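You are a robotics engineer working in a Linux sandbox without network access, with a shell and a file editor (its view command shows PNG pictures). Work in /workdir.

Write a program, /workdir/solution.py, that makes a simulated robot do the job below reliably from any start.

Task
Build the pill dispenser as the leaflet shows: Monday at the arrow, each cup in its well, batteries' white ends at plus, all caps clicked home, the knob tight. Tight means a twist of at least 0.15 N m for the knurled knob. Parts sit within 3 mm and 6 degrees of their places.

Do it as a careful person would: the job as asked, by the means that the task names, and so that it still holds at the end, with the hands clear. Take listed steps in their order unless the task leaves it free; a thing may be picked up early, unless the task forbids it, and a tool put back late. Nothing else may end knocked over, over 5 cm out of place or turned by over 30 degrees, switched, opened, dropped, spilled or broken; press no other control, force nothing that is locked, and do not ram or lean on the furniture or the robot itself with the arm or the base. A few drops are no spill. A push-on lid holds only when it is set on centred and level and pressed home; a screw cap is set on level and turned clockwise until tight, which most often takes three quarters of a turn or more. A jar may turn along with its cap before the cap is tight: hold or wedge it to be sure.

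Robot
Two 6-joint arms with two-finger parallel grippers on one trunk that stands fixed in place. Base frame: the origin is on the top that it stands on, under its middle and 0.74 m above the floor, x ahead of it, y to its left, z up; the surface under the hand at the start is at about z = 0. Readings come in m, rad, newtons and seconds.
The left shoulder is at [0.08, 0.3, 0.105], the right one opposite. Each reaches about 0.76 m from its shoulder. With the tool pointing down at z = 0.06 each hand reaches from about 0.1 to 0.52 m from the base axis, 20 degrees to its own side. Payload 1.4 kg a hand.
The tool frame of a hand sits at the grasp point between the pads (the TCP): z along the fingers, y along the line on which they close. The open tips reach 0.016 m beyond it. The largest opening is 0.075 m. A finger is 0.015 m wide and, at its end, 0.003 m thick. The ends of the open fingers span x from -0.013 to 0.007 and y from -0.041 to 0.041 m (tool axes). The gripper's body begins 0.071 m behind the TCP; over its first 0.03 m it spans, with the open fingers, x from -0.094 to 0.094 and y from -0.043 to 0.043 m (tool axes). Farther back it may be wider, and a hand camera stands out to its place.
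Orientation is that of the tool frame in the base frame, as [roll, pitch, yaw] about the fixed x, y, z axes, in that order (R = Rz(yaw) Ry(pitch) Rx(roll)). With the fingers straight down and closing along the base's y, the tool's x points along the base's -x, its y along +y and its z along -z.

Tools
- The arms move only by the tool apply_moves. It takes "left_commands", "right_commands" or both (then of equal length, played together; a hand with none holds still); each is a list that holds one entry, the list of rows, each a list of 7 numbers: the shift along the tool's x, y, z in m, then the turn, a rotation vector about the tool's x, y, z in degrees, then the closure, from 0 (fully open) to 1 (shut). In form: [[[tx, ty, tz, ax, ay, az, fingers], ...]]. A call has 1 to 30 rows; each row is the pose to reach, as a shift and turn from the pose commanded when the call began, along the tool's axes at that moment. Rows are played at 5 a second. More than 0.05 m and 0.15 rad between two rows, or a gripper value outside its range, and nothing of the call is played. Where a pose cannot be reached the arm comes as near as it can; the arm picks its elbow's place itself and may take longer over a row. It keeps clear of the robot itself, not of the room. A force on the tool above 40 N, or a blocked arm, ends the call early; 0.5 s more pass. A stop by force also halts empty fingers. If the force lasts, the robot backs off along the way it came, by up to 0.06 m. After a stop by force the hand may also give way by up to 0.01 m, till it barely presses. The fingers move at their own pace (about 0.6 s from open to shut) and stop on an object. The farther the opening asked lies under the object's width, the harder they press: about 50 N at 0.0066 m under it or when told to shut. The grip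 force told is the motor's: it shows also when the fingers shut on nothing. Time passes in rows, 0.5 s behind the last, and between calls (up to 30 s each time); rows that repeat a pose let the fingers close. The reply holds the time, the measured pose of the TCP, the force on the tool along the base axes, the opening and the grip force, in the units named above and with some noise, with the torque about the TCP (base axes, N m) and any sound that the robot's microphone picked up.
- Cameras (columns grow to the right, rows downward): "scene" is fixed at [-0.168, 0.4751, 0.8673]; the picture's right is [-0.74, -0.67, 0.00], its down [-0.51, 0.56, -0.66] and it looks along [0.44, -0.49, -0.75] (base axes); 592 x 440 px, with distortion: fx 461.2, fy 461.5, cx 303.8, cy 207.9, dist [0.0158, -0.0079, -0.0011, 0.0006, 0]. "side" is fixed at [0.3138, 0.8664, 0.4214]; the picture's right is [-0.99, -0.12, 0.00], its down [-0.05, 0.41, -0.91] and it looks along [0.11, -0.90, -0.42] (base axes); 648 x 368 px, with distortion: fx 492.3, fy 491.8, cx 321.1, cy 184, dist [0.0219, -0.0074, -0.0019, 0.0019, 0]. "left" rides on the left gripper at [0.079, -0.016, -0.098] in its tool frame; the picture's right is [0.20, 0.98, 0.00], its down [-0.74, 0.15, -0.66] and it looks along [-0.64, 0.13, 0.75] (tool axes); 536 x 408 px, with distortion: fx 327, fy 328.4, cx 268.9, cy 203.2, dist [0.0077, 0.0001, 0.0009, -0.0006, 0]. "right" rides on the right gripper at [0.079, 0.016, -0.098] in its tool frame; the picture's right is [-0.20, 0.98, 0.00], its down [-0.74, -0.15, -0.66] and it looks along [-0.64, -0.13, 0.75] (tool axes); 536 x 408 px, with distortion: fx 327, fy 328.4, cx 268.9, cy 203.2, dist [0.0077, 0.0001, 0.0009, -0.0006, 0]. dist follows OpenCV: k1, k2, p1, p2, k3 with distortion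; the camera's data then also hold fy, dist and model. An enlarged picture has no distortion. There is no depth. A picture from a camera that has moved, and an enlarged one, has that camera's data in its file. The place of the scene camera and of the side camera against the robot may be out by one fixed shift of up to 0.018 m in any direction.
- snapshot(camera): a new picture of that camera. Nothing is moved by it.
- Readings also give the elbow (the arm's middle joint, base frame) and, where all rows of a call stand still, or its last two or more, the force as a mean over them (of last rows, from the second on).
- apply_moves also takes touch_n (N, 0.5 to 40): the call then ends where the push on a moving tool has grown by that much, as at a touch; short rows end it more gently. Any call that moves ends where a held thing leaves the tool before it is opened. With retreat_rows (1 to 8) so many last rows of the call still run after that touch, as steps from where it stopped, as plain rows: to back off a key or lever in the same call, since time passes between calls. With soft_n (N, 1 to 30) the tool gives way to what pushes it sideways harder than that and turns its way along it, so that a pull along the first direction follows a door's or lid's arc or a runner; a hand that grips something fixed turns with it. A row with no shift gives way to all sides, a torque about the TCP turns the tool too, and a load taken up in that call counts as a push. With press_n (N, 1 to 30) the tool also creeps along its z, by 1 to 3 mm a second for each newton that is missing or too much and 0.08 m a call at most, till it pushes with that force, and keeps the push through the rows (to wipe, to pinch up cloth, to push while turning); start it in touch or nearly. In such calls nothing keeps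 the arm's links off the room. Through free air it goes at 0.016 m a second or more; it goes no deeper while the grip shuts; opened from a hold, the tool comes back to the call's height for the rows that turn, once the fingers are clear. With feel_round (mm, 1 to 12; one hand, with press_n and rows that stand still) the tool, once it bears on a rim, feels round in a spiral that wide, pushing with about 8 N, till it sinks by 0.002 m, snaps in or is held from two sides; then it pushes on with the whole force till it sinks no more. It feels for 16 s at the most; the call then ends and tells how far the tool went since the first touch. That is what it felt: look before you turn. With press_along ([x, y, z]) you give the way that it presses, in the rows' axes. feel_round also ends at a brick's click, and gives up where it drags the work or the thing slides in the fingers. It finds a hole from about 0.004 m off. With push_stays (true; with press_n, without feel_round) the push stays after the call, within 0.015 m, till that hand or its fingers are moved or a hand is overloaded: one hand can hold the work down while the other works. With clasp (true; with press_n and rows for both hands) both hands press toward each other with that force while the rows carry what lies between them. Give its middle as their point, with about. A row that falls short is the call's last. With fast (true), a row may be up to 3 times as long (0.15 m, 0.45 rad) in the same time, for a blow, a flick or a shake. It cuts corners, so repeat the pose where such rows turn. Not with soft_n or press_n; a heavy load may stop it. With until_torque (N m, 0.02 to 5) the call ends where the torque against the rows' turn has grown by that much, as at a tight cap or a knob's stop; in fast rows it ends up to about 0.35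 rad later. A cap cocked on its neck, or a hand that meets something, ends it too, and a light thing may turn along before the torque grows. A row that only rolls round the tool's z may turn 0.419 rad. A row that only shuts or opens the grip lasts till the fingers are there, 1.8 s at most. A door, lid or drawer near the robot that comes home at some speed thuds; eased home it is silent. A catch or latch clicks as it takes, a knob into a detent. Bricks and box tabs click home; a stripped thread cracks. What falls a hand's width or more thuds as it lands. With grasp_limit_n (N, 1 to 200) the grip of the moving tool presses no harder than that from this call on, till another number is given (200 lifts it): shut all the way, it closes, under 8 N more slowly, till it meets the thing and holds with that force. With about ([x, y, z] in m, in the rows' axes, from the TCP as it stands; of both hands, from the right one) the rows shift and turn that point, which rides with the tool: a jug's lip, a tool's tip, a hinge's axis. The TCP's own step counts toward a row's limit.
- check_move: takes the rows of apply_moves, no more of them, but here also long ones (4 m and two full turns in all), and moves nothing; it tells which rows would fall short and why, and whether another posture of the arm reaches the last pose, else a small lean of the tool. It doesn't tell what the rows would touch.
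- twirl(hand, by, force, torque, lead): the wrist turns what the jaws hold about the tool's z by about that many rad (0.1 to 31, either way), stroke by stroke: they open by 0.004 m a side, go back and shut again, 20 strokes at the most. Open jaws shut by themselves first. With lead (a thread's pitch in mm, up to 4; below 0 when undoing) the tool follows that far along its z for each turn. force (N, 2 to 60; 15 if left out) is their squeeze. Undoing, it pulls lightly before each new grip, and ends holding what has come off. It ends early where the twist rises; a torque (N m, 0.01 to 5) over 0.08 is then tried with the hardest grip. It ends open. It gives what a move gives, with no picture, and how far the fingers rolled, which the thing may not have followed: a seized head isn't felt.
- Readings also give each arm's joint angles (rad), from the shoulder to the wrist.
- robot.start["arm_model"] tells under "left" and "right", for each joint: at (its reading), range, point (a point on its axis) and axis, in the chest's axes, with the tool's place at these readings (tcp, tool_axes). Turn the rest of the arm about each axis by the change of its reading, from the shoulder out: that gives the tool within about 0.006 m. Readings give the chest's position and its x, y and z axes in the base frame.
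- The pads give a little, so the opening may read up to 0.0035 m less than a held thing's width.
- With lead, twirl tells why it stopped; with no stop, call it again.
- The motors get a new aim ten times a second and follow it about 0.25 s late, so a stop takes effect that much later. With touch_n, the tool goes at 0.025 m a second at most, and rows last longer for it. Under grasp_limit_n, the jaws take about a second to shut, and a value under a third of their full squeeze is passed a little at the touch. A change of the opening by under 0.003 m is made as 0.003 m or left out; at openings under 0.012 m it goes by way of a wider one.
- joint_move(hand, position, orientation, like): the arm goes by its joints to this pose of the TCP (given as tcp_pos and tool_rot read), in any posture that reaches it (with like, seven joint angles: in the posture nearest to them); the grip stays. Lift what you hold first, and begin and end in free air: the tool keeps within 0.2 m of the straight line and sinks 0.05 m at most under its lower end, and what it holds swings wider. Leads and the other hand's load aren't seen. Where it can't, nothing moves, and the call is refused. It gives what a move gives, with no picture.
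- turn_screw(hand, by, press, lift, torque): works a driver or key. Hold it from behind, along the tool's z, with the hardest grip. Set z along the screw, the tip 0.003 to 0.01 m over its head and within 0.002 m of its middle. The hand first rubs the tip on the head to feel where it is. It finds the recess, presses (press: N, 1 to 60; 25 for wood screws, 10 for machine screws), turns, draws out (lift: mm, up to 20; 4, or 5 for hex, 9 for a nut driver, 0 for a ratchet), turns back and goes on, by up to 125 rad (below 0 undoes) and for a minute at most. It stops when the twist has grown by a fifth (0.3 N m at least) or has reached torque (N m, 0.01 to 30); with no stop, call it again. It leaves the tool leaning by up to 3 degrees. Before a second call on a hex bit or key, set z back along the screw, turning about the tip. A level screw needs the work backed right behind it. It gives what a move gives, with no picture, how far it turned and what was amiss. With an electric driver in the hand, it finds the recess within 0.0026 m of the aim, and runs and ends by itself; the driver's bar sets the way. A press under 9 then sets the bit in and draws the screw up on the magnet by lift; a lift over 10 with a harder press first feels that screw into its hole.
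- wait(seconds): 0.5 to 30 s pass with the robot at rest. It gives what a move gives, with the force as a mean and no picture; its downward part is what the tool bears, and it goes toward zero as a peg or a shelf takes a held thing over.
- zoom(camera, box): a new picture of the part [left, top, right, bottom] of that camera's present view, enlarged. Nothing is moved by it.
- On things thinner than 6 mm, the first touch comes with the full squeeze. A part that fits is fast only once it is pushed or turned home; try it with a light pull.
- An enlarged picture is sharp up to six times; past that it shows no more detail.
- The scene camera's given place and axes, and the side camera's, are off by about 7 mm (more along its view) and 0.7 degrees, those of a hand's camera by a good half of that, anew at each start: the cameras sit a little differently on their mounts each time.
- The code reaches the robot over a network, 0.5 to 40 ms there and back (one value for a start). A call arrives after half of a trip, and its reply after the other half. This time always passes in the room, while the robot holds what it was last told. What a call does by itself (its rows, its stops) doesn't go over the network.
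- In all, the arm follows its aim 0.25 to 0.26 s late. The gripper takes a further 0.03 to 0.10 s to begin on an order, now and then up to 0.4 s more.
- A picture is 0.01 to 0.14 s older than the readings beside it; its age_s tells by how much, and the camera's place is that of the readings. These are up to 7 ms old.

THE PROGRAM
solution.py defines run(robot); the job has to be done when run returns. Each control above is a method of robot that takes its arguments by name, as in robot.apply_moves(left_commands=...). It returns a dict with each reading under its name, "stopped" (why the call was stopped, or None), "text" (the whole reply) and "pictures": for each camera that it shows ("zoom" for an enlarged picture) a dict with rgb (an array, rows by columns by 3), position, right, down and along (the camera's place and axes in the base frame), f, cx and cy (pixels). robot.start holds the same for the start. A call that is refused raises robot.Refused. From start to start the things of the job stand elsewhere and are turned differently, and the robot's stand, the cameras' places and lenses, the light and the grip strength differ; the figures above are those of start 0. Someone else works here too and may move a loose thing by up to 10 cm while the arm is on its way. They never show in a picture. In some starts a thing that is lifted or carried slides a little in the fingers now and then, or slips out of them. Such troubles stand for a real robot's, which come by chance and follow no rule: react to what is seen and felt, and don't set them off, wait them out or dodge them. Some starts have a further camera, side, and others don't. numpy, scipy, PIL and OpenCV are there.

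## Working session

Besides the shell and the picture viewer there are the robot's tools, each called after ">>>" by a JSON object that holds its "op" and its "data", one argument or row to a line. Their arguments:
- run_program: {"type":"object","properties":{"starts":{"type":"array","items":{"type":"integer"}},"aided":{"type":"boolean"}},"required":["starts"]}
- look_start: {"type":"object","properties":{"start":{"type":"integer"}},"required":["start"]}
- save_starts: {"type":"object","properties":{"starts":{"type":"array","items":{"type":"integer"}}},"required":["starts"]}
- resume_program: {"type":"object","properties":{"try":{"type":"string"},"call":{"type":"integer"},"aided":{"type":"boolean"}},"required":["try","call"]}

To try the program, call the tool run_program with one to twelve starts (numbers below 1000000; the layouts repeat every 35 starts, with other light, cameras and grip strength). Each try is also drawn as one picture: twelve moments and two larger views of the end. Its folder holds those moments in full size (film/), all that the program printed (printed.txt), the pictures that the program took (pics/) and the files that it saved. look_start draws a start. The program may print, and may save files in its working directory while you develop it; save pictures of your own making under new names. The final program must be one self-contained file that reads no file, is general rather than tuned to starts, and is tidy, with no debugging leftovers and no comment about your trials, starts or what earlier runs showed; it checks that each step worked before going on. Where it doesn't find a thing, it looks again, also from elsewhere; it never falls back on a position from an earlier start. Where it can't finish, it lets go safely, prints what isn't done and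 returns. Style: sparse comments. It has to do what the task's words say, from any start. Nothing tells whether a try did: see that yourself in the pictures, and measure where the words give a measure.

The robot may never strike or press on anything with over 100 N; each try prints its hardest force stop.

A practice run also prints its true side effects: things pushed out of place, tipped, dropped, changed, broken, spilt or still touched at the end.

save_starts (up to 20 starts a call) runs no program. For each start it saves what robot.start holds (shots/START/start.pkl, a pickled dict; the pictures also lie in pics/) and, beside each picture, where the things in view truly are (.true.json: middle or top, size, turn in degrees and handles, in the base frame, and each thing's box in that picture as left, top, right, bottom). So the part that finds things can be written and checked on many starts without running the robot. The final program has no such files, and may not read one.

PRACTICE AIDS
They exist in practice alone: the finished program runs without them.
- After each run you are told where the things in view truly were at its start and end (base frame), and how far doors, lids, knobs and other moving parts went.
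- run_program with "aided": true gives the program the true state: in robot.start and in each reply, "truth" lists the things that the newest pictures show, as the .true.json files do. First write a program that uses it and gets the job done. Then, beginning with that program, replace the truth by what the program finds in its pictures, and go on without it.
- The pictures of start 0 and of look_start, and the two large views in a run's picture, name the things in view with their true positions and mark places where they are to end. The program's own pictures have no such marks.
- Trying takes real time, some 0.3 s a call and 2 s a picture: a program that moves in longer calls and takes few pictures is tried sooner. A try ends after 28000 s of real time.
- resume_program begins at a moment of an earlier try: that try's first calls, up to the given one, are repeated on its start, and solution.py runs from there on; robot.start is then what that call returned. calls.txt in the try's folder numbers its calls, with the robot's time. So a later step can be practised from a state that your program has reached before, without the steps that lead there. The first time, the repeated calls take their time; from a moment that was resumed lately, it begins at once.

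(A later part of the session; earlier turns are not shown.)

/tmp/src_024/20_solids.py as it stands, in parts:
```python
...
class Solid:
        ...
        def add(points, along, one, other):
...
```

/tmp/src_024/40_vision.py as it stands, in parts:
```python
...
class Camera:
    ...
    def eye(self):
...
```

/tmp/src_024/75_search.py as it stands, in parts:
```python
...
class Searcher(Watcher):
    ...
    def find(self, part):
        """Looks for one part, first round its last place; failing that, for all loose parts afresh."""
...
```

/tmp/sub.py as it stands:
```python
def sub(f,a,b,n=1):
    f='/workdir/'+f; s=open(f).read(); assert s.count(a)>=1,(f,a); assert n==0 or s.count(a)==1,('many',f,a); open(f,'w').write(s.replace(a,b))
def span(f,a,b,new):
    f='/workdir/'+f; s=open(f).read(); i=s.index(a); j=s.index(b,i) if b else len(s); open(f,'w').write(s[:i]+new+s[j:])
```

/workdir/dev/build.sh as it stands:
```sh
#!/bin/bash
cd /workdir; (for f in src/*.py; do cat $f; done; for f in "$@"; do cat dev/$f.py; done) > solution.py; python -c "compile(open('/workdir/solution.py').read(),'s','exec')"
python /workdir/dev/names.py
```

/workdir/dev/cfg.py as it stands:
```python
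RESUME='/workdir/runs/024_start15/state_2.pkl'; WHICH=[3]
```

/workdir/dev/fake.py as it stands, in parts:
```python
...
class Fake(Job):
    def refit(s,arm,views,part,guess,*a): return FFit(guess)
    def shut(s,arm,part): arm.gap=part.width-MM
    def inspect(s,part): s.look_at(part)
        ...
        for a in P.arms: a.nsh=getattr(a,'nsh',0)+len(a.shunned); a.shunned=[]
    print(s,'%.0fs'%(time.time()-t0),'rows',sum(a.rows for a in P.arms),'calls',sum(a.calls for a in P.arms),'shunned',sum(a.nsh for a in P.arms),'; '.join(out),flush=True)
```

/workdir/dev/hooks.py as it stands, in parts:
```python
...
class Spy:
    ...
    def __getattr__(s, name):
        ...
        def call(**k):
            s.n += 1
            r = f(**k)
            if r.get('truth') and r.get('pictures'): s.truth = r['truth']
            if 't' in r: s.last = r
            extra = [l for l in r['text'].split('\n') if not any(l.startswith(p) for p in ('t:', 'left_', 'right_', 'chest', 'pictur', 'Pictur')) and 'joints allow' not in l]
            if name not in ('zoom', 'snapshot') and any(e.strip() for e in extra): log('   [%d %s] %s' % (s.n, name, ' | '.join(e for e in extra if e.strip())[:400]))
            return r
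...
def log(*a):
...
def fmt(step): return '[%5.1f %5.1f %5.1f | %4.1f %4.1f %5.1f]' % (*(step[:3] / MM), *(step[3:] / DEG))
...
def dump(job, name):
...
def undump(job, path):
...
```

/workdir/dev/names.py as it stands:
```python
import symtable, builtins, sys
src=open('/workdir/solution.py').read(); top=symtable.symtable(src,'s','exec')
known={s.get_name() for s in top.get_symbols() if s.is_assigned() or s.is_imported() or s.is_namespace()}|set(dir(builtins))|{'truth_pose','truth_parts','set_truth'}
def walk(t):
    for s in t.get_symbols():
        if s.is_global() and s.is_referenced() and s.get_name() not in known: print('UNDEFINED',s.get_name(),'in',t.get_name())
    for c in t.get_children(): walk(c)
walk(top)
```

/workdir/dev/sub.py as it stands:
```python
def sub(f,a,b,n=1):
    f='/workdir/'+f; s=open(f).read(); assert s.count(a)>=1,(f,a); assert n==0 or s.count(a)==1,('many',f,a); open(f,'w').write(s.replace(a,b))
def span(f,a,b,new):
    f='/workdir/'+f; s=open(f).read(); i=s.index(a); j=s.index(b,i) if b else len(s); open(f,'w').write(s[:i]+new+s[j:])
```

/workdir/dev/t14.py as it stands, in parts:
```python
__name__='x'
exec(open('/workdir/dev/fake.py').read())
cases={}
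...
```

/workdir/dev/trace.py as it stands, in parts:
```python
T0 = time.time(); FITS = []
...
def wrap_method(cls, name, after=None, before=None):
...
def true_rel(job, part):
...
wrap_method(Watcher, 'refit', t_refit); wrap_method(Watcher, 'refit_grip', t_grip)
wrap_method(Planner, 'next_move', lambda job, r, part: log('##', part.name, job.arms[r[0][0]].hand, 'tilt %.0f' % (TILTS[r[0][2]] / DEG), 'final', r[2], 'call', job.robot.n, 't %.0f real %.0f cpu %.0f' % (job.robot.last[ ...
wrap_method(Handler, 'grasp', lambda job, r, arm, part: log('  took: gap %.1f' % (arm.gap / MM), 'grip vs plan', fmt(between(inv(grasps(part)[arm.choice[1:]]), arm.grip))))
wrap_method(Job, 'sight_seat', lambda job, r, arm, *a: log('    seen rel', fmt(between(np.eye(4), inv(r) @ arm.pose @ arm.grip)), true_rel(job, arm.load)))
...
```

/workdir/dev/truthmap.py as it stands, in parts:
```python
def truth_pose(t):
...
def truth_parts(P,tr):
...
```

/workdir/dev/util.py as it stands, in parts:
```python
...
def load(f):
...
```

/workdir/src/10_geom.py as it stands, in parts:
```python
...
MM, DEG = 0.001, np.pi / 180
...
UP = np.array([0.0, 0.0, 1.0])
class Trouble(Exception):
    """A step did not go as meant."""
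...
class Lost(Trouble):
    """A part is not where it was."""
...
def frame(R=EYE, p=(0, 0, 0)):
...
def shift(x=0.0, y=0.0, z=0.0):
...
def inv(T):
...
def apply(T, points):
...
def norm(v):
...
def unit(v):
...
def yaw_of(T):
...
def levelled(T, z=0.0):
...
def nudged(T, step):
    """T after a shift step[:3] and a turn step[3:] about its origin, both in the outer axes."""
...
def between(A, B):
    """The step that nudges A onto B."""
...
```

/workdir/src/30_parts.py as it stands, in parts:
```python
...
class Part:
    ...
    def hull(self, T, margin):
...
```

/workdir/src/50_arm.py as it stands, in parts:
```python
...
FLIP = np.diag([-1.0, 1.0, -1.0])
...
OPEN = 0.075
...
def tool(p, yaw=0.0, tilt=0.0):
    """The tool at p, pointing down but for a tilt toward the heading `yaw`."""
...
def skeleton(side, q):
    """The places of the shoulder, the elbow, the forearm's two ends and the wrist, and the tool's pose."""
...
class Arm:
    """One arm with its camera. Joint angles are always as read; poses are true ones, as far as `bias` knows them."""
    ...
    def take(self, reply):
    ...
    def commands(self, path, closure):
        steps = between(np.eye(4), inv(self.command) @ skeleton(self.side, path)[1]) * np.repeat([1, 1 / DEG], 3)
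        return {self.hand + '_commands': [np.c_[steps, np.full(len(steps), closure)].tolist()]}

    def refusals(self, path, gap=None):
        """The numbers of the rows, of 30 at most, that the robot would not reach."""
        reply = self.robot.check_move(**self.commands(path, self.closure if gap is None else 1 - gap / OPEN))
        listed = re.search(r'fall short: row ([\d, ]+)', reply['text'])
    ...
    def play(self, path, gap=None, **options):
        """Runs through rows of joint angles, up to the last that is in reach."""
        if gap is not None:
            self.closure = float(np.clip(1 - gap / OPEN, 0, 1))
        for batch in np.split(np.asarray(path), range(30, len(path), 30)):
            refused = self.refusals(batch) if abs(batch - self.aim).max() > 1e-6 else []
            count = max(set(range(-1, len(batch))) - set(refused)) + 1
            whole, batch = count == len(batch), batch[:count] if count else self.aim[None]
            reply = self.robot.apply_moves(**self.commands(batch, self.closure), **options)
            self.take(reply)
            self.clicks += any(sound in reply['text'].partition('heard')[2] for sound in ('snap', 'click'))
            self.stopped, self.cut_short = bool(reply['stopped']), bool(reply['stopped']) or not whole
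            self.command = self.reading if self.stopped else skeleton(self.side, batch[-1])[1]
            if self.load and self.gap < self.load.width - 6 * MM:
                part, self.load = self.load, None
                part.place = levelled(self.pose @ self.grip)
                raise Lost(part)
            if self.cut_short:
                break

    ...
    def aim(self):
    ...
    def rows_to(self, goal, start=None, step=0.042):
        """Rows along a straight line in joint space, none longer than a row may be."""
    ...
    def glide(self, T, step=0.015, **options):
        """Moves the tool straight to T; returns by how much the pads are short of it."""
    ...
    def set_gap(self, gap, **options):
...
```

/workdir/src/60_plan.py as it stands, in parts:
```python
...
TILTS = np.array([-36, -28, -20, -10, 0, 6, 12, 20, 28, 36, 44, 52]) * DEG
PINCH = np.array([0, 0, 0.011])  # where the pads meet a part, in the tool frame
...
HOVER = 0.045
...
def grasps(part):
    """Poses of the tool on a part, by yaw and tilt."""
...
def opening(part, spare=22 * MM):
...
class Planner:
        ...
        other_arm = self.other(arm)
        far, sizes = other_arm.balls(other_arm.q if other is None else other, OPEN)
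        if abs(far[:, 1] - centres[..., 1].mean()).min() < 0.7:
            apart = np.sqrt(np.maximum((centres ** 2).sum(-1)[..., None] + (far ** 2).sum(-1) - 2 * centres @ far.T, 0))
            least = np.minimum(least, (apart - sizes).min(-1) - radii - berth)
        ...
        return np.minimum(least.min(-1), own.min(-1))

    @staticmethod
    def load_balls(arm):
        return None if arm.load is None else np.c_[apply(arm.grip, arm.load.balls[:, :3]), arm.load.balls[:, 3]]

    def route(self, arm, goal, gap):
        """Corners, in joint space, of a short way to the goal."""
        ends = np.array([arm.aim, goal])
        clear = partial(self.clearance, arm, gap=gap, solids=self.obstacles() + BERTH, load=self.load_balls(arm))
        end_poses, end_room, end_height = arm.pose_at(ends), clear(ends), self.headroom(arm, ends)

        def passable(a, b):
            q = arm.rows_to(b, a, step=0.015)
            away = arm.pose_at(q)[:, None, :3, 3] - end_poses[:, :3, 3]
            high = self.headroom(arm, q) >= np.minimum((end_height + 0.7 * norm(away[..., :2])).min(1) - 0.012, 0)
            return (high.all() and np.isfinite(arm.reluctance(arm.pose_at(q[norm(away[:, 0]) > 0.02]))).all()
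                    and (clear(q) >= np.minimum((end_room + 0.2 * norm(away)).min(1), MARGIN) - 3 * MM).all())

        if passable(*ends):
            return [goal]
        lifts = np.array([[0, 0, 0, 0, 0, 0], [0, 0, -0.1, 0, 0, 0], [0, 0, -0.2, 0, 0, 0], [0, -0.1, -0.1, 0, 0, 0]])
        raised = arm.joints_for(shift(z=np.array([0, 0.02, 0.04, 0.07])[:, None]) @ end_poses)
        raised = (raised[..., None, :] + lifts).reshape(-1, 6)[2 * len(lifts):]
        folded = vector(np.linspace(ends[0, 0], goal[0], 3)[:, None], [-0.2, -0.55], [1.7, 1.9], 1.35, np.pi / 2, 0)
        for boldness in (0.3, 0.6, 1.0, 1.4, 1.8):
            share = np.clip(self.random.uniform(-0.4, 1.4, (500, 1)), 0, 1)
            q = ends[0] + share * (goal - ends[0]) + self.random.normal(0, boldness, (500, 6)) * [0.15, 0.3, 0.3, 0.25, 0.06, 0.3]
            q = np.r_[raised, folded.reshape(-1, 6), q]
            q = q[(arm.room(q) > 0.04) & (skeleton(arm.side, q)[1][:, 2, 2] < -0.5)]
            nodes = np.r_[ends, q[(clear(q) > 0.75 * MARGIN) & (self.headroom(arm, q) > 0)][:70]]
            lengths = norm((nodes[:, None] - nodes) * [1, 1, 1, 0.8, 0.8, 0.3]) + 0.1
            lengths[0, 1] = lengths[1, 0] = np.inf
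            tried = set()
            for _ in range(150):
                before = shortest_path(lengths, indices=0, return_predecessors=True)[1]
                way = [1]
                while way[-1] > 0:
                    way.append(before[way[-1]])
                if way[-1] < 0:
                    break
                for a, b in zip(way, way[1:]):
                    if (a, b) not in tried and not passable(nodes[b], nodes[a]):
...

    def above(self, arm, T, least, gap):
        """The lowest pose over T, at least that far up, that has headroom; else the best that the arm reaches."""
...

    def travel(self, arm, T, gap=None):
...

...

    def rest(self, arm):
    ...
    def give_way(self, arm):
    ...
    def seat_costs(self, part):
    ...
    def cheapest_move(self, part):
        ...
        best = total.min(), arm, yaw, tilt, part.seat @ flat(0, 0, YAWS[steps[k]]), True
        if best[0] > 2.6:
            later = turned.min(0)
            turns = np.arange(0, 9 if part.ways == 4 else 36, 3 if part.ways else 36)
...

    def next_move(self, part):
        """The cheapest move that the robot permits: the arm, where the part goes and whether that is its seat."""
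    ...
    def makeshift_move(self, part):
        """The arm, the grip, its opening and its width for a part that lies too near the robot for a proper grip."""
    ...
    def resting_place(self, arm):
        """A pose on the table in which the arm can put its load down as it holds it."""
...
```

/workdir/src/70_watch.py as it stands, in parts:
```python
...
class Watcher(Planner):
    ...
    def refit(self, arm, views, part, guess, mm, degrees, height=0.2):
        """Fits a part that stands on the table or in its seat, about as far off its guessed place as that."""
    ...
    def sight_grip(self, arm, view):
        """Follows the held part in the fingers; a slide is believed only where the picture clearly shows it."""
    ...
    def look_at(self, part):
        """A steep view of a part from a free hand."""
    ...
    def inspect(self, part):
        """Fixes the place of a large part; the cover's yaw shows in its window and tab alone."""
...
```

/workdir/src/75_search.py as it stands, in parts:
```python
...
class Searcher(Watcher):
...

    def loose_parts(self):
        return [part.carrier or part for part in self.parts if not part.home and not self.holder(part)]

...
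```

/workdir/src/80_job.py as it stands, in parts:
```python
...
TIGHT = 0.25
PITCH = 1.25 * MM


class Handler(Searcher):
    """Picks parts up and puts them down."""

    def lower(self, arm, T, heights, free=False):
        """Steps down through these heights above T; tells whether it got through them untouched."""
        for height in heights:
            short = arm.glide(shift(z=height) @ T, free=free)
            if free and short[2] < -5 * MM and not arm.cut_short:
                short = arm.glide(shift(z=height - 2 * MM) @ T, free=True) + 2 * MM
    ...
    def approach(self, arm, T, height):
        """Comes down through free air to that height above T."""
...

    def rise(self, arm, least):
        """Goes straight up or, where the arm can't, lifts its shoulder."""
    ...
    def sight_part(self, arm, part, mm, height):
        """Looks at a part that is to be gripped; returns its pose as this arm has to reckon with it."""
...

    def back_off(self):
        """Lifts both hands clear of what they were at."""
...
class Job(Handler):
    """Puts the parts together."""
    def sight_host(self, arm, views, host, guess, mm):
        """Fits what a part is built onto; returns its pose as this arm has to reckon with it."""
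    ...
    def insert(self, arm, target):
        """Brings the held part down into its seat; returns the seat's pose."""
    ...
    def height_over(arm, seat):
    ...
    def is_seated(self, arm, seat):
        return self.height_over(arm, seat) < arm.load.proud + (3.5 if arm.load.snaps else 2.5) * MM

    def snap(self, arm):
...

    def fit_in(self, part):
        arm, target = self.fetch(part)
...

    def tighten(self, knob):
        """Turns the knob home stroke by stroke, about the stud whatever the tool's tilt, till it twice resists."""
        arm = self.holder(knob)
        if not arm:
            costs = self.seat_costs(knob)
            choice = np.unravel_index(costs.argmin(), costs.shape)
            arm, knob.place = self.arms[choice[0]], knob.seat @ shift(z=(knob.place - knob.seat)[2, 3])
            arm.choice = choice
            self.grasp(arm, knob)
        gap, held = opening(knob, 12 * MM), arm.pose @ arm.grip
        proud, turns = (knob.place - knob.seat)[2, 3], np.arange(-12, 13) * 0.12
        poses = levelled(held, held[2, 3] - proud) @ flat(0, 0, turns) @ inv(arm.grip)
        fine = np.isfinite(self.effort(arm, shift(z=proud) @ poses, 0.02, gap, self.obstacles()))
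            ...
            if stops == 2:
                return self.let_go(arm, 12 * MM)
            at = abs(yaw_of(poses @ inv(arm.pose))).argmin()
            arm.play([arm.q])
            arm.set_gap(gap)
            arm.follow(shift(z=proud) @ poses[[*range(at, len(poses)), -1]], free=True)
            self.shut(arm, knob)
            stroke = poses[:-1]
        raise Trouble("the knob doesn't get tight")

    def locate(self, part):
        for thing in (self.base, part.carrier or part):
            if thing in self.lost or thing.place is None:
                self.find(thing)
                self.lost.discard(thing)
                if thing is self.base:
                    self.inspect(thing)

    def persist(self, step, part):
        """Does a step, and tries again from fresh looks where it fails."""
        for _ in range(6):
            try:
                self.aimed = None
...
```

```bash
cd /workdir; cat > /tmp/ed.py <<'EOF'
exec(open('/workdir/dev/sub.py').read())
sub('src/50_arm.py', "if self.load and self.gap < self.load.width - 6 * MM:", "if self.load and not self.load.home and self.gap < self.load.width - 6 * MM:")
sub('src/60_plan.py', "        if best[0] > 2.6:\n", "        if best[0] > 2.6 and part is not self.washer:\n")
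sub('src/75_search.py', "    def loose_parts(self):", '''    def locate(self, part):
        """Finds the base and the part again where either was missed."""
        for thing in (self.base, part.carrier or part):
            if thing in self.lost or thing.place is None:
                if thing is self.washer:
                    thing.tip = -1.5 * MM  # off its stand, it is pinched with the fingertips on the table
                self.find(thing)
                self.lost.discard(thing)
                if thing is self.base:
                    self.inspect(thing)

    def loose_parts(self):''')
f='src/80_job.py'
span(f, 'class Handler', '    def lower(', '''class Handler(Searcher):
    """Picks parts up and puts them down."""

    def __init__(self, robot):
        super().__init__(robot)
        self.aimed = None  # the arm that is at work and the pose that it makes for

''')
span(f, '    @staticmethod\n    def centre(', '    def rise(', '''    @staticmethod
    def centre(arm, T, heights, tolerance):
        """Sinks in small steps, which keep the joints from sticking, till the tool is right over T."""
        for height in heights:
            miss = norm(arm.glide(shift(z=height) @ T, free=True)[:2])
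            if miss < tolerance:
                break
        if miss > 4 * MM:
            raise Trouble("the hand doesn't get to its place")

''')
span(f, '    @staticmethod\n    def shut(', '    def back_off(', '''    @staticmethod
    def shut(arm, part, width, slack=2.5 * MM):
        arm.play([arm.q])
        arm.set_gap(0, grasp_limit_n=part.squeeze)
        if abs(arm.gap - width + 1.2 * MM) > slack:
            raise Trouble('missed the ' + part.name)

    @staticmethod
    def squared(part, pose, hand):
        """The pose that a part takes when the pads have turned it to face them."""
        axis, pinch = hand[:3, 1], shift(*apply(hand, PINCH))
        sides = np.r_[pose[:3, :2].T, -pose[:3, :2].T] if part.ways else unit(axis[None] * [1, 1, 0])
        turn = np.cross(sides[(sides @ axis).argmax()], axis)
        return nudged(pinch, np.r_[0, 0, 0, unit(turn) * np.arcsin(norm(turn))]) @ inv(pinch) @ pose

    def grasp(self, arm, part, makeshift=None):
        G, gap, width = makeshift or (grasps(part)[arm.choice[1:]], opening(part), part.width)
        self.aimed = arm, part.pose @ G
        self.travel(arm, self.above(arm, part.pose @ G, HOVER, gap), gap)
        pose = self.sight_part(arm, part, 6, 0)
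        self.approach(arm, pose @ G, min(part.height - part.tip, 0.016) + 0.004)
        pose = self.sight_part(arm, part, 2.1, (pose - part.pose)[2, 3])
        self.approach(arm, pose @ G, 1.5 * MM)
        self.centre(arm, pose @ G, np.array([1, 0.5, 0]) * MM, 1 * MM)
        self.shut(arm, part, width, (5 if makeshift else 2.5) * MM)
        view = arm.view(part.hull(pose, 0.02 if makeshift else 0.008))
        if makeshift:
            pose = self.squared(part, pose, view.hand)
        pose = shift(*-(inv(view.hand) @ pose)[1, 3] * view.hand[:3, 1]) @ pose
        degrees = 0.01 if not part.turns else 0.7 if part is self.cover else 2
        fit = self.refit(arm, [view], part, pose, 2 if makeshift else 0.3, degrees, 0.3)
        arm.load, arm.grip, part.carrier = part, inv(view.hand) @ fit.T, None

    def put_down(self, arm, pose):
        part, T = arm.load, pose @ inv(arm.grip)
        self.travel(arm, self.above(arm, T, HOVER, arm.gap))
        self.sight_grip(arm, arm.view(part.hull(arm.pose @ arm.grip, 0.012)))
        T = pose @ inv(arm.grip)
        self.approach(arm, T, 0.01)
        self.lower(arm, T, np.arange(7.5, -13, -2.5) * MM)
        part.place = levelled(arm.pose @ arm.grip)
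        self.let_go(arm, 22 * MM)

    def let_go(self, arm, spare):
        arm.play([arm.q])
        arm.load = None
        arm.set_gap(min(arm.gap + 1 * MM + spare, OPEN))
        self.rise(arm, HOVER)

    def fetch(self, part):
        """Takes a part in a grip that also does for its seat; returns the arm and the part's place on its host."""
        if part is self.cover and not self.holder(part):
            self.inspect(part)
        for _ in range(5):
            holder = self.holder(part)
            if holder and holder.choice is None:
                self.put_down(holder, self.resting_place(holder))
            try:
                arm, target, final = self.next_move(part)
            except NoWay:
                if part is self.washer:
                    raise
                arm, *makeshift = (holder,) if self.holder(part) else self.makeshift_move(part)
                arm.choice = None
                if makeshift:
                    self.grasp(arm, part, makeshift)
                    self.rise(arm, HOVER)
                continue
            if arm.load is None:
                self.grasp(arm, part)
                self.rise(arm, HOVER)
            if final:
                return arm, target
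            self.put_down(arm, target)
        raise Trouble('no grip brings the ' + part.name + ' to its seat')

''')
sub(f, '''        return self.height_over(arm, seat) < arm.load.proud + (3.5 if arm.load.snaps else 2.5) * MM
''', '''        part, off = arm.load, (inv(seat) @ arm.pose @ arm.grip)[:3, 3]
        return norm(off[:2]) < 4.5 * MM and -6 * MM < off[2] < part.proud + (3.5 if part.snaps else 2.5) * MM
''')
span(f, '    def fit_in(', '    def tighten(', '''    def stays(self, arm, part, seat):
        """Whether a part that was let go is seen in its seat, by this hand or in a second look."""
        fit = self.refit(arm, [arm.view(part.hull(seat, 0.02))], part, seat, 1.5, 2 if part.turns else 0.01, 1.5)
        if fit.score < 0.4 or norm(between(seat, fit.T)[:3]) > 4 * MM:
            arm, view = self.look_at(part)
            seat = self.sight_host(arm, [view], self.base, self.base.pose, 4) @ inv(self.base.pose) @ part.pose
            fit = self.refit(arm, [view], part, seat, 1.5, 2 if part.turns else 0.01, 1.5)
        return fit.score > 0.3 and norm(between(seat, fit.T)[:3]) < 5 * MM

    def fit_in(self, part):
        if part.home:
            return
        self.locate(part)
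        arm, target = self.fetch(part)
        seat = self.insert(arm, target)
        part.place, part.home = target, True
        if part is self.knob:
            part.place = target @ shift(z=part.proud)
            return
        self.let_go(arm, 8 * MM)
        if not part.snaps and not self.stays(arm, part, seat):
            part.place, part.home = levelled(seat), False
            raise Lost(part)

''')
sub(f, '''        arm = self.holder(knob)
        if not arm:
            costs = self.seat_costs(knob)
            choice = np.unravel_index(costs.argmin(), costs.shape)
            arm, knob.place = self.arms[choice[0]], knob.seat @ shift(z=(knob.place - knob.seat)[2, 3])
            arm.choice = choice
            self.grasp(arm, knob)
''', '''        arm = self.holder(knob)
        if not arm:
            self.locate(knob)
            costs = self.seat_costs(knob)
            choice = np.unravel_index(costs.argmin(), costs.shape)
            arm = self.arms[choice[0]]
            arm.choice = choice
            self.give_way(arm)
            self.grasp(arm, knob)
''')
sub(f, "            self.shut(arm, knob)\n", "            self.shut(arm, knob, knob.width)\n")
span(f, '    def locate(', '', '''    def persist(self, step, *parts):
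        """Does a step, and tries again from fresh looks, and in the end with a new grip, where it fails."""
        for attempt in range(1, TRIES + 1):
            self.aimed = None
            try:
                step(*parts)
                break
            except (Trouble, self.robot.Refused, ValueError) as trouble:
                if attempt == TRIES:
                    raise
                self.recover(trouble, regrip=attempt % 3 == 0)
        for arm in self.arms:
            arm.shunned = []

    def recover(self, trouble, regrip):
        if isinstance(trouble, Lost):
            self.lost.add(trouble.part)
        elif self.aimed:
            self.aimed[0].shunned.append((self.aimed[1], 0.5))
        self.back_off()
        for arm in self.arms:
            if regrip and arm.load is not self.washer:
                arm.choice = None

    def steps(self):
        """What is to be done, as (words, method, parts)."""
        yield 'find the parts', self.survey, ()
        for part in self.parts:
            yield 'fit the ' + part.name, self.fit_in, (part,)
            if part is self.knob:
                yield 'tighten the knob', self.tighten, (part,)

    def stand_down(self):
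        """Puts down what is still held and takes the hands away."""
        self.back_off()
        for arm in self.arms:
            if arm.load:
                self.give_way(arm)
                self.put_down(arm, self.resting_place(arm))
        for arm in self.arms:
            self.rest(arm)


def run(robot):
    job = Job(robot)
    steps = list(job.steps())
    for number, (_, step, parts) in enumerate(steps):
        try:
            job.persist(step, *parts)
        except (Trouble, robot.Refused, ValueError) as trouble:
            print(f'Gave up: {trouble}. Not done:', ', '.join(words for words, _, _ in steps[number:]))
            break
    try:
        job.persist(job.stand_down)
    except (Trouble, robot.Refused, ValueError) as trouble:
        print(f'The hands are not clear: {trouble}')
''')
sub(f, "PITCH = 1.25 * MM\n", "PITCH = 1.25 * MM\nTRIES = 9\n")
EOF
python /tmp/ed.py && dev/build.sh && echo ok
```

```text
ok
```

```bash
cd /workdir; cat > /tmp/ed.py <<'EOF'
exec(open('/workdir/dev/sub.py').read())
f='src/80_job.py'
span(f, '    def fetch(', '    def back_off(', '''    def take_anyhow(self, part):
        """Takes a part, or keeps it, in a grip that only does for moving it to a better place."""
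        arm = self.holder(part)
        if not arm:
            arm, *makeshift = self.makeshift_move(part)
            self.grasp(arm, part, makeshift)
        arm.choice = None
        self.rise(arm, HOVER)

    def fetch(self, part):
        """Takes a part in a grip that also does for its seat; returns the arm and the part's place on its host."""
        for _ in range(5):
            arm = self.holder(part)
            if arm and arm.choice is None:
                self.put_down(arm, self.resting_place(arm))
            if part is self.cover and not self.holder(part):
                self.inspect(part)
            try:
                arm, target, final = self.next_move(part)
            except NoWay:
                if part is self.washer:
                    raise
                self.take_anyhow(part)
                continue
            if arm.load is None:
                self.grasp(arm, part)
                self.rise(arm, HOVER)
            if final:
                return arm, target
            self.put_down(arm, target)
        raise Trouble('no grip brings the ' + part.name + ' to its seat')

''')
span(f, '    def persist(', '    def recover(', '''    def persist(self, step, *parts):
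        """Does a step, and where it fails tries again from fresh looks; returns the last trouble if all tries fail."""
        trouble = None
        for arm in self.arms:
            arm.shunned = []
        for attempt in range(TRIES):
            try:
                if trouble:
                    self.recover(trouble, regrip=attempt % 3 == 0)
                self.aimed = None
                return step(*parts)
            except (Trouble, self.robot.Refused, ValueError) as error:
                trouble = error
        return trouble

''')
span(f, 'def run(robot):', '', '''def run(robot):
    job = Job(robot)
    steps = list(job.steps())
    for number, (_, step, parts) in enumerate(steps):
        if trouble := job.persist(step, *parts):
            print(f'Gave up, as {trouble}. Not done:', ', '.join(words for words, _, _ in steps[number:]))
            break
    if trouble := job.persist(job.stand_down):
        print(f'The hands are not clear, as {trouble}.')
''')
sub(f, "                return self.let_go(arm, 12 * MM)\n", "                self.let_go(arm, 12 * MM)\n                return\n")
sub('dev/fake.py', "def shut(s,arm,part): arm.gap=part.width-MM", "def shut(s,arm,part,width,*a): arm.gap=width-MM\n    def is_seated(s,*a): return True\n    def take_anyhow(s,part): s.anyhow=getattr(s,'anyhow',[])+[part.name[:7]+('*' if s.holder(part) else '')]; Job.take_anyhow(s,part)\n    def put_down(s,arm,pose): s.downs=getattr(s,'downs',0)+1; Job.put_down(s,arm,pose)\n    def locate(s,part): pass")
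sub('dev/fake.py', "'; '.join(out),flush=True)", "'downs',getattr(P,'downs',0),getattr(P,'anyhow',''),'; '.join(out),flush=True)")
EOF
python /tmp/ed.py && dev/build.sh && echo ok; cat dev/lib.py | head -20
export OMP_NUM_THREADS=1 OPENBLAS_NUM_THREADS=1
(python dev/fake.py $(seq 0 2 34) > /tmp/fa.txt 2>&1 &) ; timeout 560 python dev/fake.py $(seq 1 2 33) > /tmp/fb.txt 2>&1; cat /tmp/fa.txt /tmp/fb.txt | sort -n | cut -c1-250
```

```text
ok
import sys,os; sys.path.insert(0,'/workdir/dev')
import pickle,glob,json,time
for f in sorted(glob.glob('/workdir/src/*.py')): exec(compile(open(f).read(),f,'exec'))
np.set_printoptions(precision=3,suppress=True,linewidth=200)
from mont import mont
from util import load,rect
def draw(view,fits,scale=1):
    im=cv2.resize(view.rgb[:,:,::-1],None,fx=scale,fy=scale,interpolation=cv2.INTER_CUBIC).copy()
    cs,_=cv2.findContours(cv2.resize(view.hidden,None,fx=scale,fy=scale,interpolation=cv2.INTER_NEAREST),cv2.RETR_LIST,cv2.CHAIN_APPROX_SIMPLE); cv2.drawContours(im,cs,-1,(255,128,0),1)
    for f in fits:
        for e in f.edges:
            if e.view is not view: continue
            w=e.misses(f.T,1.5)[1]
            for p,k in zip(view.pixel(apply(f.T,e.local)),w):
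                cv2.circle(im,tuple(np.round(((p+0.5)*scale-0.5)*16).astype(int)),16,(0,255,0) if k>0.4 else (255,0,255),-1,cv2.LINE_AA,4)
    return im
FING=np.array([(x,y,z) for xs,ys,z in (((-9,5),(-0.5,4),17),((-30,11),(-0.5,12),-20),((-75,17),(-0.5,33),-62)) for x in xs for y in ys])*MM
def cover_fingers(view,hand,gap,pad=2.5*MM):
    for s in (-1,1):
        pts=(FING+[0,gap/2,0])*[1,s,1]
0 20s rows 1408 calls 463 shunned 3 downs 0  
1 25s rows 1461 calls 477 shunned 11 downs 1  Saturda: no clear way fit_in>insert>travel>route>route
2 15s rows 1593 calls 524 shunned 0 downs 2  
3 13s rows 1431 calls 488 shunned 0 downs 1  
4 19s rows 1564 calls 494 shunned 0 downs 1 ['battery'] 
5 26s rows 1787 calls 552 shunned 7 downs 3 ['Tuesday'] 
6 14s rows 1481 calls 467 shunned 3 downs 0  
7 18s rows 1657 calls 526 shunned 0 downs 2 ['battery'] 
8 10s rows 1493 calls 495 shunned 0 downs 1  
9 16s rows 1732 calls 528 shunned 0 downs 2 ['battery'] 
10 13s rows 1576 calls 496 shunned 0 downs 1  
11 23s rows 1505 calls 496 shunned 401 downs 2 ['battery', 'battery'] battery: no grip reaches the battery fit_in>fetch>take_anyhow>take_anyhow>makeshift_move
12 11s rows 1484 calls 492 shunned 4 downs 1  
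13 15s rows 1530 calls 492 shunned 11 downs 1  
14 28s rows 1560 calls 492 shunned 13 downs 1  
15 28s rows 1331 calls 465 shunned 0 downs 1  knob: no clear way fit_in>fetch>grasp>travel>route>route
16 10s rows 1527 calls 470 shunned 0 downs 0  
17 47s rows 1769 calls 582 shunned 28 downs 4 ['Friday '] 
18 32s rows 1709 calls 499 shunned 25 downs 1 ['battery'] 
19 8s rows 1499 calls 492 shunned 0 downs 1  
20 16s rows 1700 calls 527 shunned 0 downs 2  
21 21s rows 1558 calls 491 shunned 6 downs 1  
22 17s rows 1441 calls 462 shunned 4 downs 0  
23 15s rows 1339 calls 460 shunned 3 downs 0  
24 31s rows 1705 calls 525 shunned 4 downs 2  
25 32s rows 1664 calls 553 shunned 16 downs 3 ['battery'] 
26 21s rows 1743 calls 525 shunned 6 downs 2  
27 10s rows 1642 calls 497 shunned 0 downs 1  
28 8s rows 1506 calls 494 shunned 1 downs 1  
29 13s rows 1619 calls 495 shunned 3 downs 1  
30 12s rows 1615 calls 494 shunned 0 downs 1  
31 14s rows 1548 calls 468 shunned 6 downs 0  
32 53s rows 1696 calls 526 shunned 8 downs 2 ['battery'] 
33 29s rows 1451 calls 492 shunned 6 downs 1  
34 12s rows 1528 calls 498 shunned 0 downs 1  
```

```bash
cd /workdir; cat > dev/x9.py <<'EOF'

def note_trouble(self, e, **k): log('!!', repr(e), '>'.join(x.name for x in traceback.extract_tb(e.__traceback__) if x.name != 'g'), 'call', self.robot.n)
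wrap_method(Job, 'recover', before=note_trouble)
_follow = Arm.follow
def follow(arm, poses, **k):
    _follow(arm, poses, **k)
    if 'until_torque' in k: log('  stroke', arm.robot.n, len(poses), fmt(between(poses[-1], arm.pose)), (arm.aim - arm.q)[5] / DEG, arm.robot.last[arm.hand + '_torque'], arm.cut_short)
Arm.follow = follow
_persist = Job.persist
def persist(job, step, *parts):
    if RESUME and step == job.survey:
        undump(job, RESUME); [a.take(job.robot.start) for a in job.arms]; return
    if parts and job.parts.index(parts[0]) not in WHICH: return
    r = _persist(job, step, *parts)
    if r: note_trouble(job, r); log('GAVE UP')
    elif step == job.survey: report(job); dump(job, 'survey')
    elif parts: log('  done', true_rel(job, parts[0])); dump(job, str(job.parts.index(parts[0])) + 't' * (step == job.tighten))
    return r
Job.persist = persist
_run = run
def run(robot):
    try: _run(Spy(robot))
    except Exception: log(traceback.format_exc()); print('CRASH')
    log('END real %.0f cpu %.0f' % (time.time() - T0, time.process_time()))
RESUME = None; WHICH = range(16)

def report(job):
    log('bench', job.bench[:2, 3] / MM, yaw_of(job.bench) / DEG, 'views', len(job.album), 'misfit', job.misfit.max(), len(job.marks))
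    tr = truth_parts(job, job.robot.start.get('truth', []))
    for p in [job.base] + job.parts:
        c = [truth_pose(t) for q, t in tr if q.name == p.name]
        log('  ', p.name, None if p.pose is None else fmt(min((between(T, p.pose) for T in c), key=lambda d: norm(d[:3]))) if c else p.pose[:2, 3])
EOF
cat > /tmp/ed.py <<'EOF'
exec(open('/workdir/dev/sub.py').read())
f='dev/trace.py'
sub(f, "job.arms[r[0][0]].hand, 'tilt %.0f' % (TILTS[r[0][2]] / DEG)", "r[0].hand, 'tilt %.0f' % (TILTS[r[0].choice[2]] / DEG), 'shunned', len(r[0].shunned)")
sub(f, "lambda job, r, arm, part: log('  took: gap %.1f' % (arm.gap / MM), 'grip vs plan', fmt(between(inv(grasps(part)[arm.choice[1:]]), arm.grip))))", "lambda job, r, arm, part, m=None: log('  took: gap %.1f' % (arm.gap / MM), 'grip vs plan', fmt(between(inv(m[0] if m else grasps(part)[arm.choice[1:]]), arm.grip))))\nwrap_method(Planner, 'makeshift_move', lambda job, r, part: log('## makeshift', part.name, r[0].hand, fmt(between(tool((0, 0, 0), yaw_of(r[1] @ frame(FLIP))), r[1])), 'yaw %.0f' % (yaw_of(r[1] @ frame(FLIP)) / DEG), r[2:], 'shunned', len(r[0].shunned), 'call', job.robot.n))\nwrap_method(Handler, 'put_down', lambda job, r, arm, pose: log('  put down at', pose[:2, 3], 'call', job.robot.n))\nwrap_method(Job, 'stays', lambda job, r, *a: log('  stays', r))\nwrap_method(Searcher, 'find', lambda job, r, part: log('  found', part.name, part.place[:2, 3], 'call', job.robot.n))")
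sub('dev/hooks.py', "if name not in ('zoom', 'snapshot') and", "if name not in ('zoom', 'snapshot') and (name != 'check_move' or 'fall short' in r['text']) and")
EOF
python /tmp/ed.py; echo "RESUME='/workdir/runs/018_start19/state_survey.pkl'; WHICH=[0]" > dev/cfg.py; dev/build.sh hooks trace x9 cfg; grep "== state" runs/018_start19/log.txt | head -2
```

```text
== state survey call 49 t 122
== state 4 call 85 t 178
```

>>> {"op": "resume_program", "data": {
  "try": "018_start19",
  "call": 49,
  "aided": true
}}

```text
start 19: the program ran to its end; ended at 167 s after 93 calls; force stops 0; side effects: none; picture: runs/029_start19/film.png
truly, at the start (base frame, m): dispenser base middle [0.36, 0.12, 0.05], turned -90.0 degrees; monday dose cup middle [0.278, -0.134, 0.016], turned -79.0 degrees; tuesday dose cup middle [0.067, 0.07, 0.016], turned -122.0 degrees; wednesday dose cup middle [0.096, -0.111, 0.016], turned -102.0 degrees; thursday dose cup middle [0.38, -0.071, 0.016], turned -130.0 degrees; friday dose cup middle [0.155, -0.113, 0.016], turned 38.0 degrees; saturday dose cup middle [0.181, -0.195, 0.016], turned -146.0 degrees; sunday dose cup middle [0.307, -0.066, 0.016], turned 115.0 degrees; cup wheel middle [0.395, 0.371, 0.015], turned -61.0 degrees; dispenser cover middle [0.551, -0.246, 0.029], turned 144.0 degrees; dispenser battery middle [0.24, -0.021, 0.007], turned -124.0 degrees; dispenser battery middle [0.14, 0.112, 0.007], turned 134.0 degrees; battery hatch middle [0.184, 0.475, 0.011], turned -78.0 degrees; alarm lens middle [0.248, 0.302, 0.012], turned 108.0 degrees; window lid middle [0.328, 0.594, 0.012], turned 32.0 degrees; knurled knob middle [0.398, 0.556, 0.01], turned 15.0 degrees
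truly, at the end (base frame, m): dispenser base middle [0.36, 0.12, 0.05], turned -90.0 degrees; monday dose cup middle [0.278, -0.134, 0.016], turned -79.0 degrees; tuesday dose cup middle [0.067, 0.07, 0.016], turned -122.0 degrees; wednesday dose cup middle [0.096, -0.111, 0.016], turned -102.0 degrees; thursday dose cup middle [0.38, -0.071, 0.016], turned -130.0 degrees; friday dose cup middle [0.155, -0.113, 0.016], turned 38.0 degrees; saturday dose cup middle [0.181, -0.195, 0.016], turned -146.0 degrees; sunday dose cup middle [0.307, -0.066, 0.016], turned 115.0 degrees; cup wheel middle [0.395, 0.371, 0.015], turned -61.0 degrees; dispenser cover middle [0.551, -0.246, 0.029], turned 144.0 degrees; cover washer middle [0.472, -0.063, 0.013], turned -71.0 degrees; dispenser battery middle [0.278, 0.156, 0.037], turned -90.0 degrees; dispenser battery middle [0.14, 0.112, 0.007], turned 134.0 degrees; battery hatch middle [0.184, 0.475, 0.011], turned -78.0 degrees; alarm lens middle [0.248, 0.302, 0.012], turned 108.0 degrees; window lid middle [0.328, 0.594, 0.012], turned 32.0 degrees
```

```bash
cd /workdir; cut -c1-200 runs/029_start19/log.txt
```

```text
   [53 check_move] left hand would fall short: row 19, 20, 21, 22, 23, 24 (row 19: joint 6 at its end (1 is at the shoulder); short by 0.022 m and 3.002 rad; another posture of the arm reaches the las
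   [54 check_move] left hand would fall short: row 19, 20, 21, 22, 23, 24 (row 19: joint 6 at its end (1 is at the shoulder); short by 0.023 m and 3.002 rad; another posture of the arm reaches the las
## battery right tilt 20 shunned 0 final True call 56 t 126 real 109 cpu 1
  60 refit battery 0.68 n 153 [ -6.7   3.7  -0.7 | -0.1  0.1  -0.7]
  70 lower True to 16.0 [ -0.6  -0.7  15.6 |  0.1 -0.0  -0.0] [-0.7  0.1  1.6]
  71 refit battery 0.55 n 190 [  0.3  -0.8   1.0 | -0.2  0.1  -0.4]
  77 lower True to 1.5 [ -0.3   0.0   1.6 | -0.1 -0.0   0.1] [-1.  -0.5  1.5]
  83 refit battery 0.37 n 92 [ -0.6   0.7   0.2 | -0.1  0.1  -0.1]
  took: gap 13.0 grip vs plan [ -0.4   0.9   1.0 | -0.1 -0.0   0.2]
  90 grip 0.35 n 49 [  0.1  -0.1   0.0 | -0.2  0.2  -0.5] gap 13.0
  90 grip loose 0.35 n 46 [  1.1  -0.0  -0.9 | -0.1  1.4  -0.2] gap 13.0
  90 refit base 0.83 n 664 [ -1.5   2.7   0.3 |  0.3  0.2   0.3]
    seen rel [  2.9  -3.4  61.4 | -0.4 -0.6  -0.5] TRUE [  2.5  -2.0  59.9 |  0.0  0.0   0.0]
  100 lower True to 16.4 [ -0.3  -0.1  16.9 | -0.0 -0.0   0.1] [-0.4 -1.3 -0.7]
  102 grip 0.71 n 59 [  0.2   0.1  -0.0 |  0.0 -0.1   0.0] gap 13.0
  102 grip loose 0.76 n 59 [  1.0   0.3  -1.1 |  0.0  0.6   0.1] gap 13.0
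  102 refit base 0.76 n 792 [ -0.0  -0.2   0.8 |  0.1  0.1  -0.1]
    seen rel [ -0.2  -0.1  15.9 |  0.2 -0.1   0.1] TRUE [  0.5   1.0  14.9 |  0.0  0.0   0.0]
  122 lower False to -1.1 [ -0.6  -1.2   4.2 | -0.1 -0.1  -0.0] [1.1 1.4 5.4]
  124 grip 0.57 n 44 [ -0.2   0.0  -0.1 | -0.1  0.1  -0.1] gap 13.0
  124 grip loose 0.60 n 43 [ -0.2   0.0  -0.1 | -0.0  0.4  -0.0] gap 13.0
  124 refit base 0.73 n 771 [  0.0   0.1  -1.0 | -0.0  0.1   0.1]
    seen rel [ -0.4  -1.0   5.5 | -0.0 -0.2  -0.0] TRUE [ -0.5   0.0   3.9 |  0.0  0.0   0.0]
   [126 apply_moves] heard: snap
  push 12 [  1.1  -0.7  -4.3 | -0.1 -0.0  -0.2]
  done TRUE [ -0.5   0.0   3.9 |  0.0  0.0   0.0]
== state 0 call 133 t 162
END real 178 cpu 3
```

```bash
cd /workdir; cat > /tmp/ed.py <<'EOF'
exec(open('/workdir/dev/sub.py').read())
sub('src/50_arm.py', '''        steps = between(np.eye(4), inv(self.command) @ skeleton(self.side, path)[1]) * np.repeat([1, 1 / DEG], 3)
        return {self.hand + '_commands': [np.c_[steps, np.full(len(steps), closure)].tolist()]}
''', '''        steps = between(np.eye(4), inv(self.command) @ skeleton(self.side, path)[1])
        for before, turn in zip(steps[:, 3:], steps[1:, 3:]):
            if norm(turn - before) > np.pi:  # past half a turn: go on the same way round
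                turn -= 2 * np.pi * unit(turn)
        return {self.hand + '_commands': [np.c_[steps[:, :3], steps[:, 3:] / DEG, np.full(len(steps), closure)].tolist()]}
''')
EOF
python /tmp/ed.py; dev/build.sh hooks trace x9; grep -h "joint 6 at its end\|More than\|Refused" runs/02[0-4]*/log.txt | cut -c1-220 | head
```

```text
(no output)
```

```bash
cd /workdir; cat > dev/x14.py <<'EOF'
def run(robot):
    job = Job(robot); arm = job.arms[0]
    q = arm.aim.copy(); q[5] = -1.9
    arm.play(arm.rows_to(q))
    q[5] = 1.9
    rows = np.linspace(arm.aim, q, 31)[1:]
    print(robot.check_move(**arm.commands(rows, 0))['text'])
    steps = between(np.eye(4), inv(arm.command) @ skeleton(arm.side, rows)[1]) * np.repeat([1, 1 / DEG], 3)
    print(robot.check_move(left_commands=[np.c_[steps, np.zeros(30)].tolist()])['text'])
    arm.play(rows); print(arm.q, q, arm.cut_short)
    import time
    t = time.time()
    for k in range(10): robot.check_move(**arm.commands(rows[::-1][:5], 0))
    print('check', time.time() - t)
EOF
dev/build.sh x14
```

```text
(no output)
```

>>> {"op": "run_program", "data": {
  "starts": [19],
  "aided": true
}}

```text
start 19: the program ran to its end; ended at 10 s after 16 calls; force stops 0; side effects: none; picture: runs/030_start19/film.png
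truly, at the start (base frame, m): dispenser base middle [0.36, 0.12, 0.05], turned -90.0 degrees; monday dose cup middle [0.278, -0.134, 0.016], turned -79.0 degrees; tuesday dose cup middle [0.067, 0.07, 0.016], turned -122.0 degrees; wednesday dose cup middle [0.096, -0.111, 0.016], turned -102.0 degrees; thursday dose cup middle [0.38, -0.071, 0.016], turned -130.0 degrees; friday dose cup middle [0.155, -0.113, 0.016], turned 38.0 degrees; saturday dose cup middle [0.181, -0.195, 0.016], turned -146.0 degrees; sunday dose cup middle [0.307, -0.066, 0.016], turned 115.0 degrees; cup wheel middle [0.395, 0.371, 0.015], turned -61.0 degrees; dispenser cover middle [0.551, -0.246, 0.029], turned 144.0 degrees; dispenser battery middle [0.24, -0.021, 0.007], turned -124.0 degrees; dispenser battery middle [0.14, 0.112, 0.007], turned 134.0 degrees; battery hatch middle [0.184, 0.475, 0.011], turned -78.0 degrees; alarm lens middle [0.248, 0.302, 0.012], turned 108.0 degrees; window lid middle [0.328, 0.594, 0.012], turned 32.0 degrees; knurled knob middle [0.398, 0.556, 0.01], turned 15.0 degrees
truly, at the end (base frame, m): dispenser base middle [0.36, 0.12, 0.05], turned -90.0 degrees; monday dose cup middle [0.278, -0.134, 0.016], turned -79.0 degrees; tuesday dose cup middle [0.067, 0.07, 0.016], turned -122.0 degrees; wednesday dose cup middle [0.096, -0.111, 0.016], turned -102.0 degrees; thursday dose cup middle [0.38, -0.071, 0.016], turned -130.0 degrees; friday dose cup middle [0.155, -0.113, 0.016], turned 38.0 degrees; saturday dose cup middle [0.181, -0.195, 0.016], turned -146.0 degrees; sunday dose cup middle [0.307, -0.066, 0.016], turned 115.0 degrees; cup wheel middle [0.395, 0.371, 0.015], turned -61.0 degrees; dispenser cover middle [0.551, -0.246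, 0.029], turned 144.0 degrees; dispenser battery middle [0.24, -0.021, 0.007], turned -124.0 degrees; dispenser battery middle [0.14, 0.112, 0.007], turned 134.0 degrees; battery hatch middle [0.184, 0.475, 0.011], turned -78.0 degrees; alarm lens middle [0.248, 0.302, 0.012], turned 108.0 degrees; window lid middle [0.328, 0.594, 0.012], turned 32.0 degrees; knurled knob middle [0.398, 0.556, 0.01], turned 15.0 degrees
every row is in reach
left hand would fall short: row 25, 26, 27, 28, 29, 30 (row 25: joint 6 at its end (1 is at the shoulder); short by 0.003 m and 2.74 rad; another posture of the arm reaches the last pose)
[0.00634762 0.4410077  1.31018148 1.39922067 1.56369267 1.88788777] [0.00823469 0.4429328  1.30388919 1.40372509 1.56611545 1.9       ] False
check 2.4345860481262207
```

```bash
cd /workdir; dev/build.sh hooks trace x9
```

```text
(no output)
```

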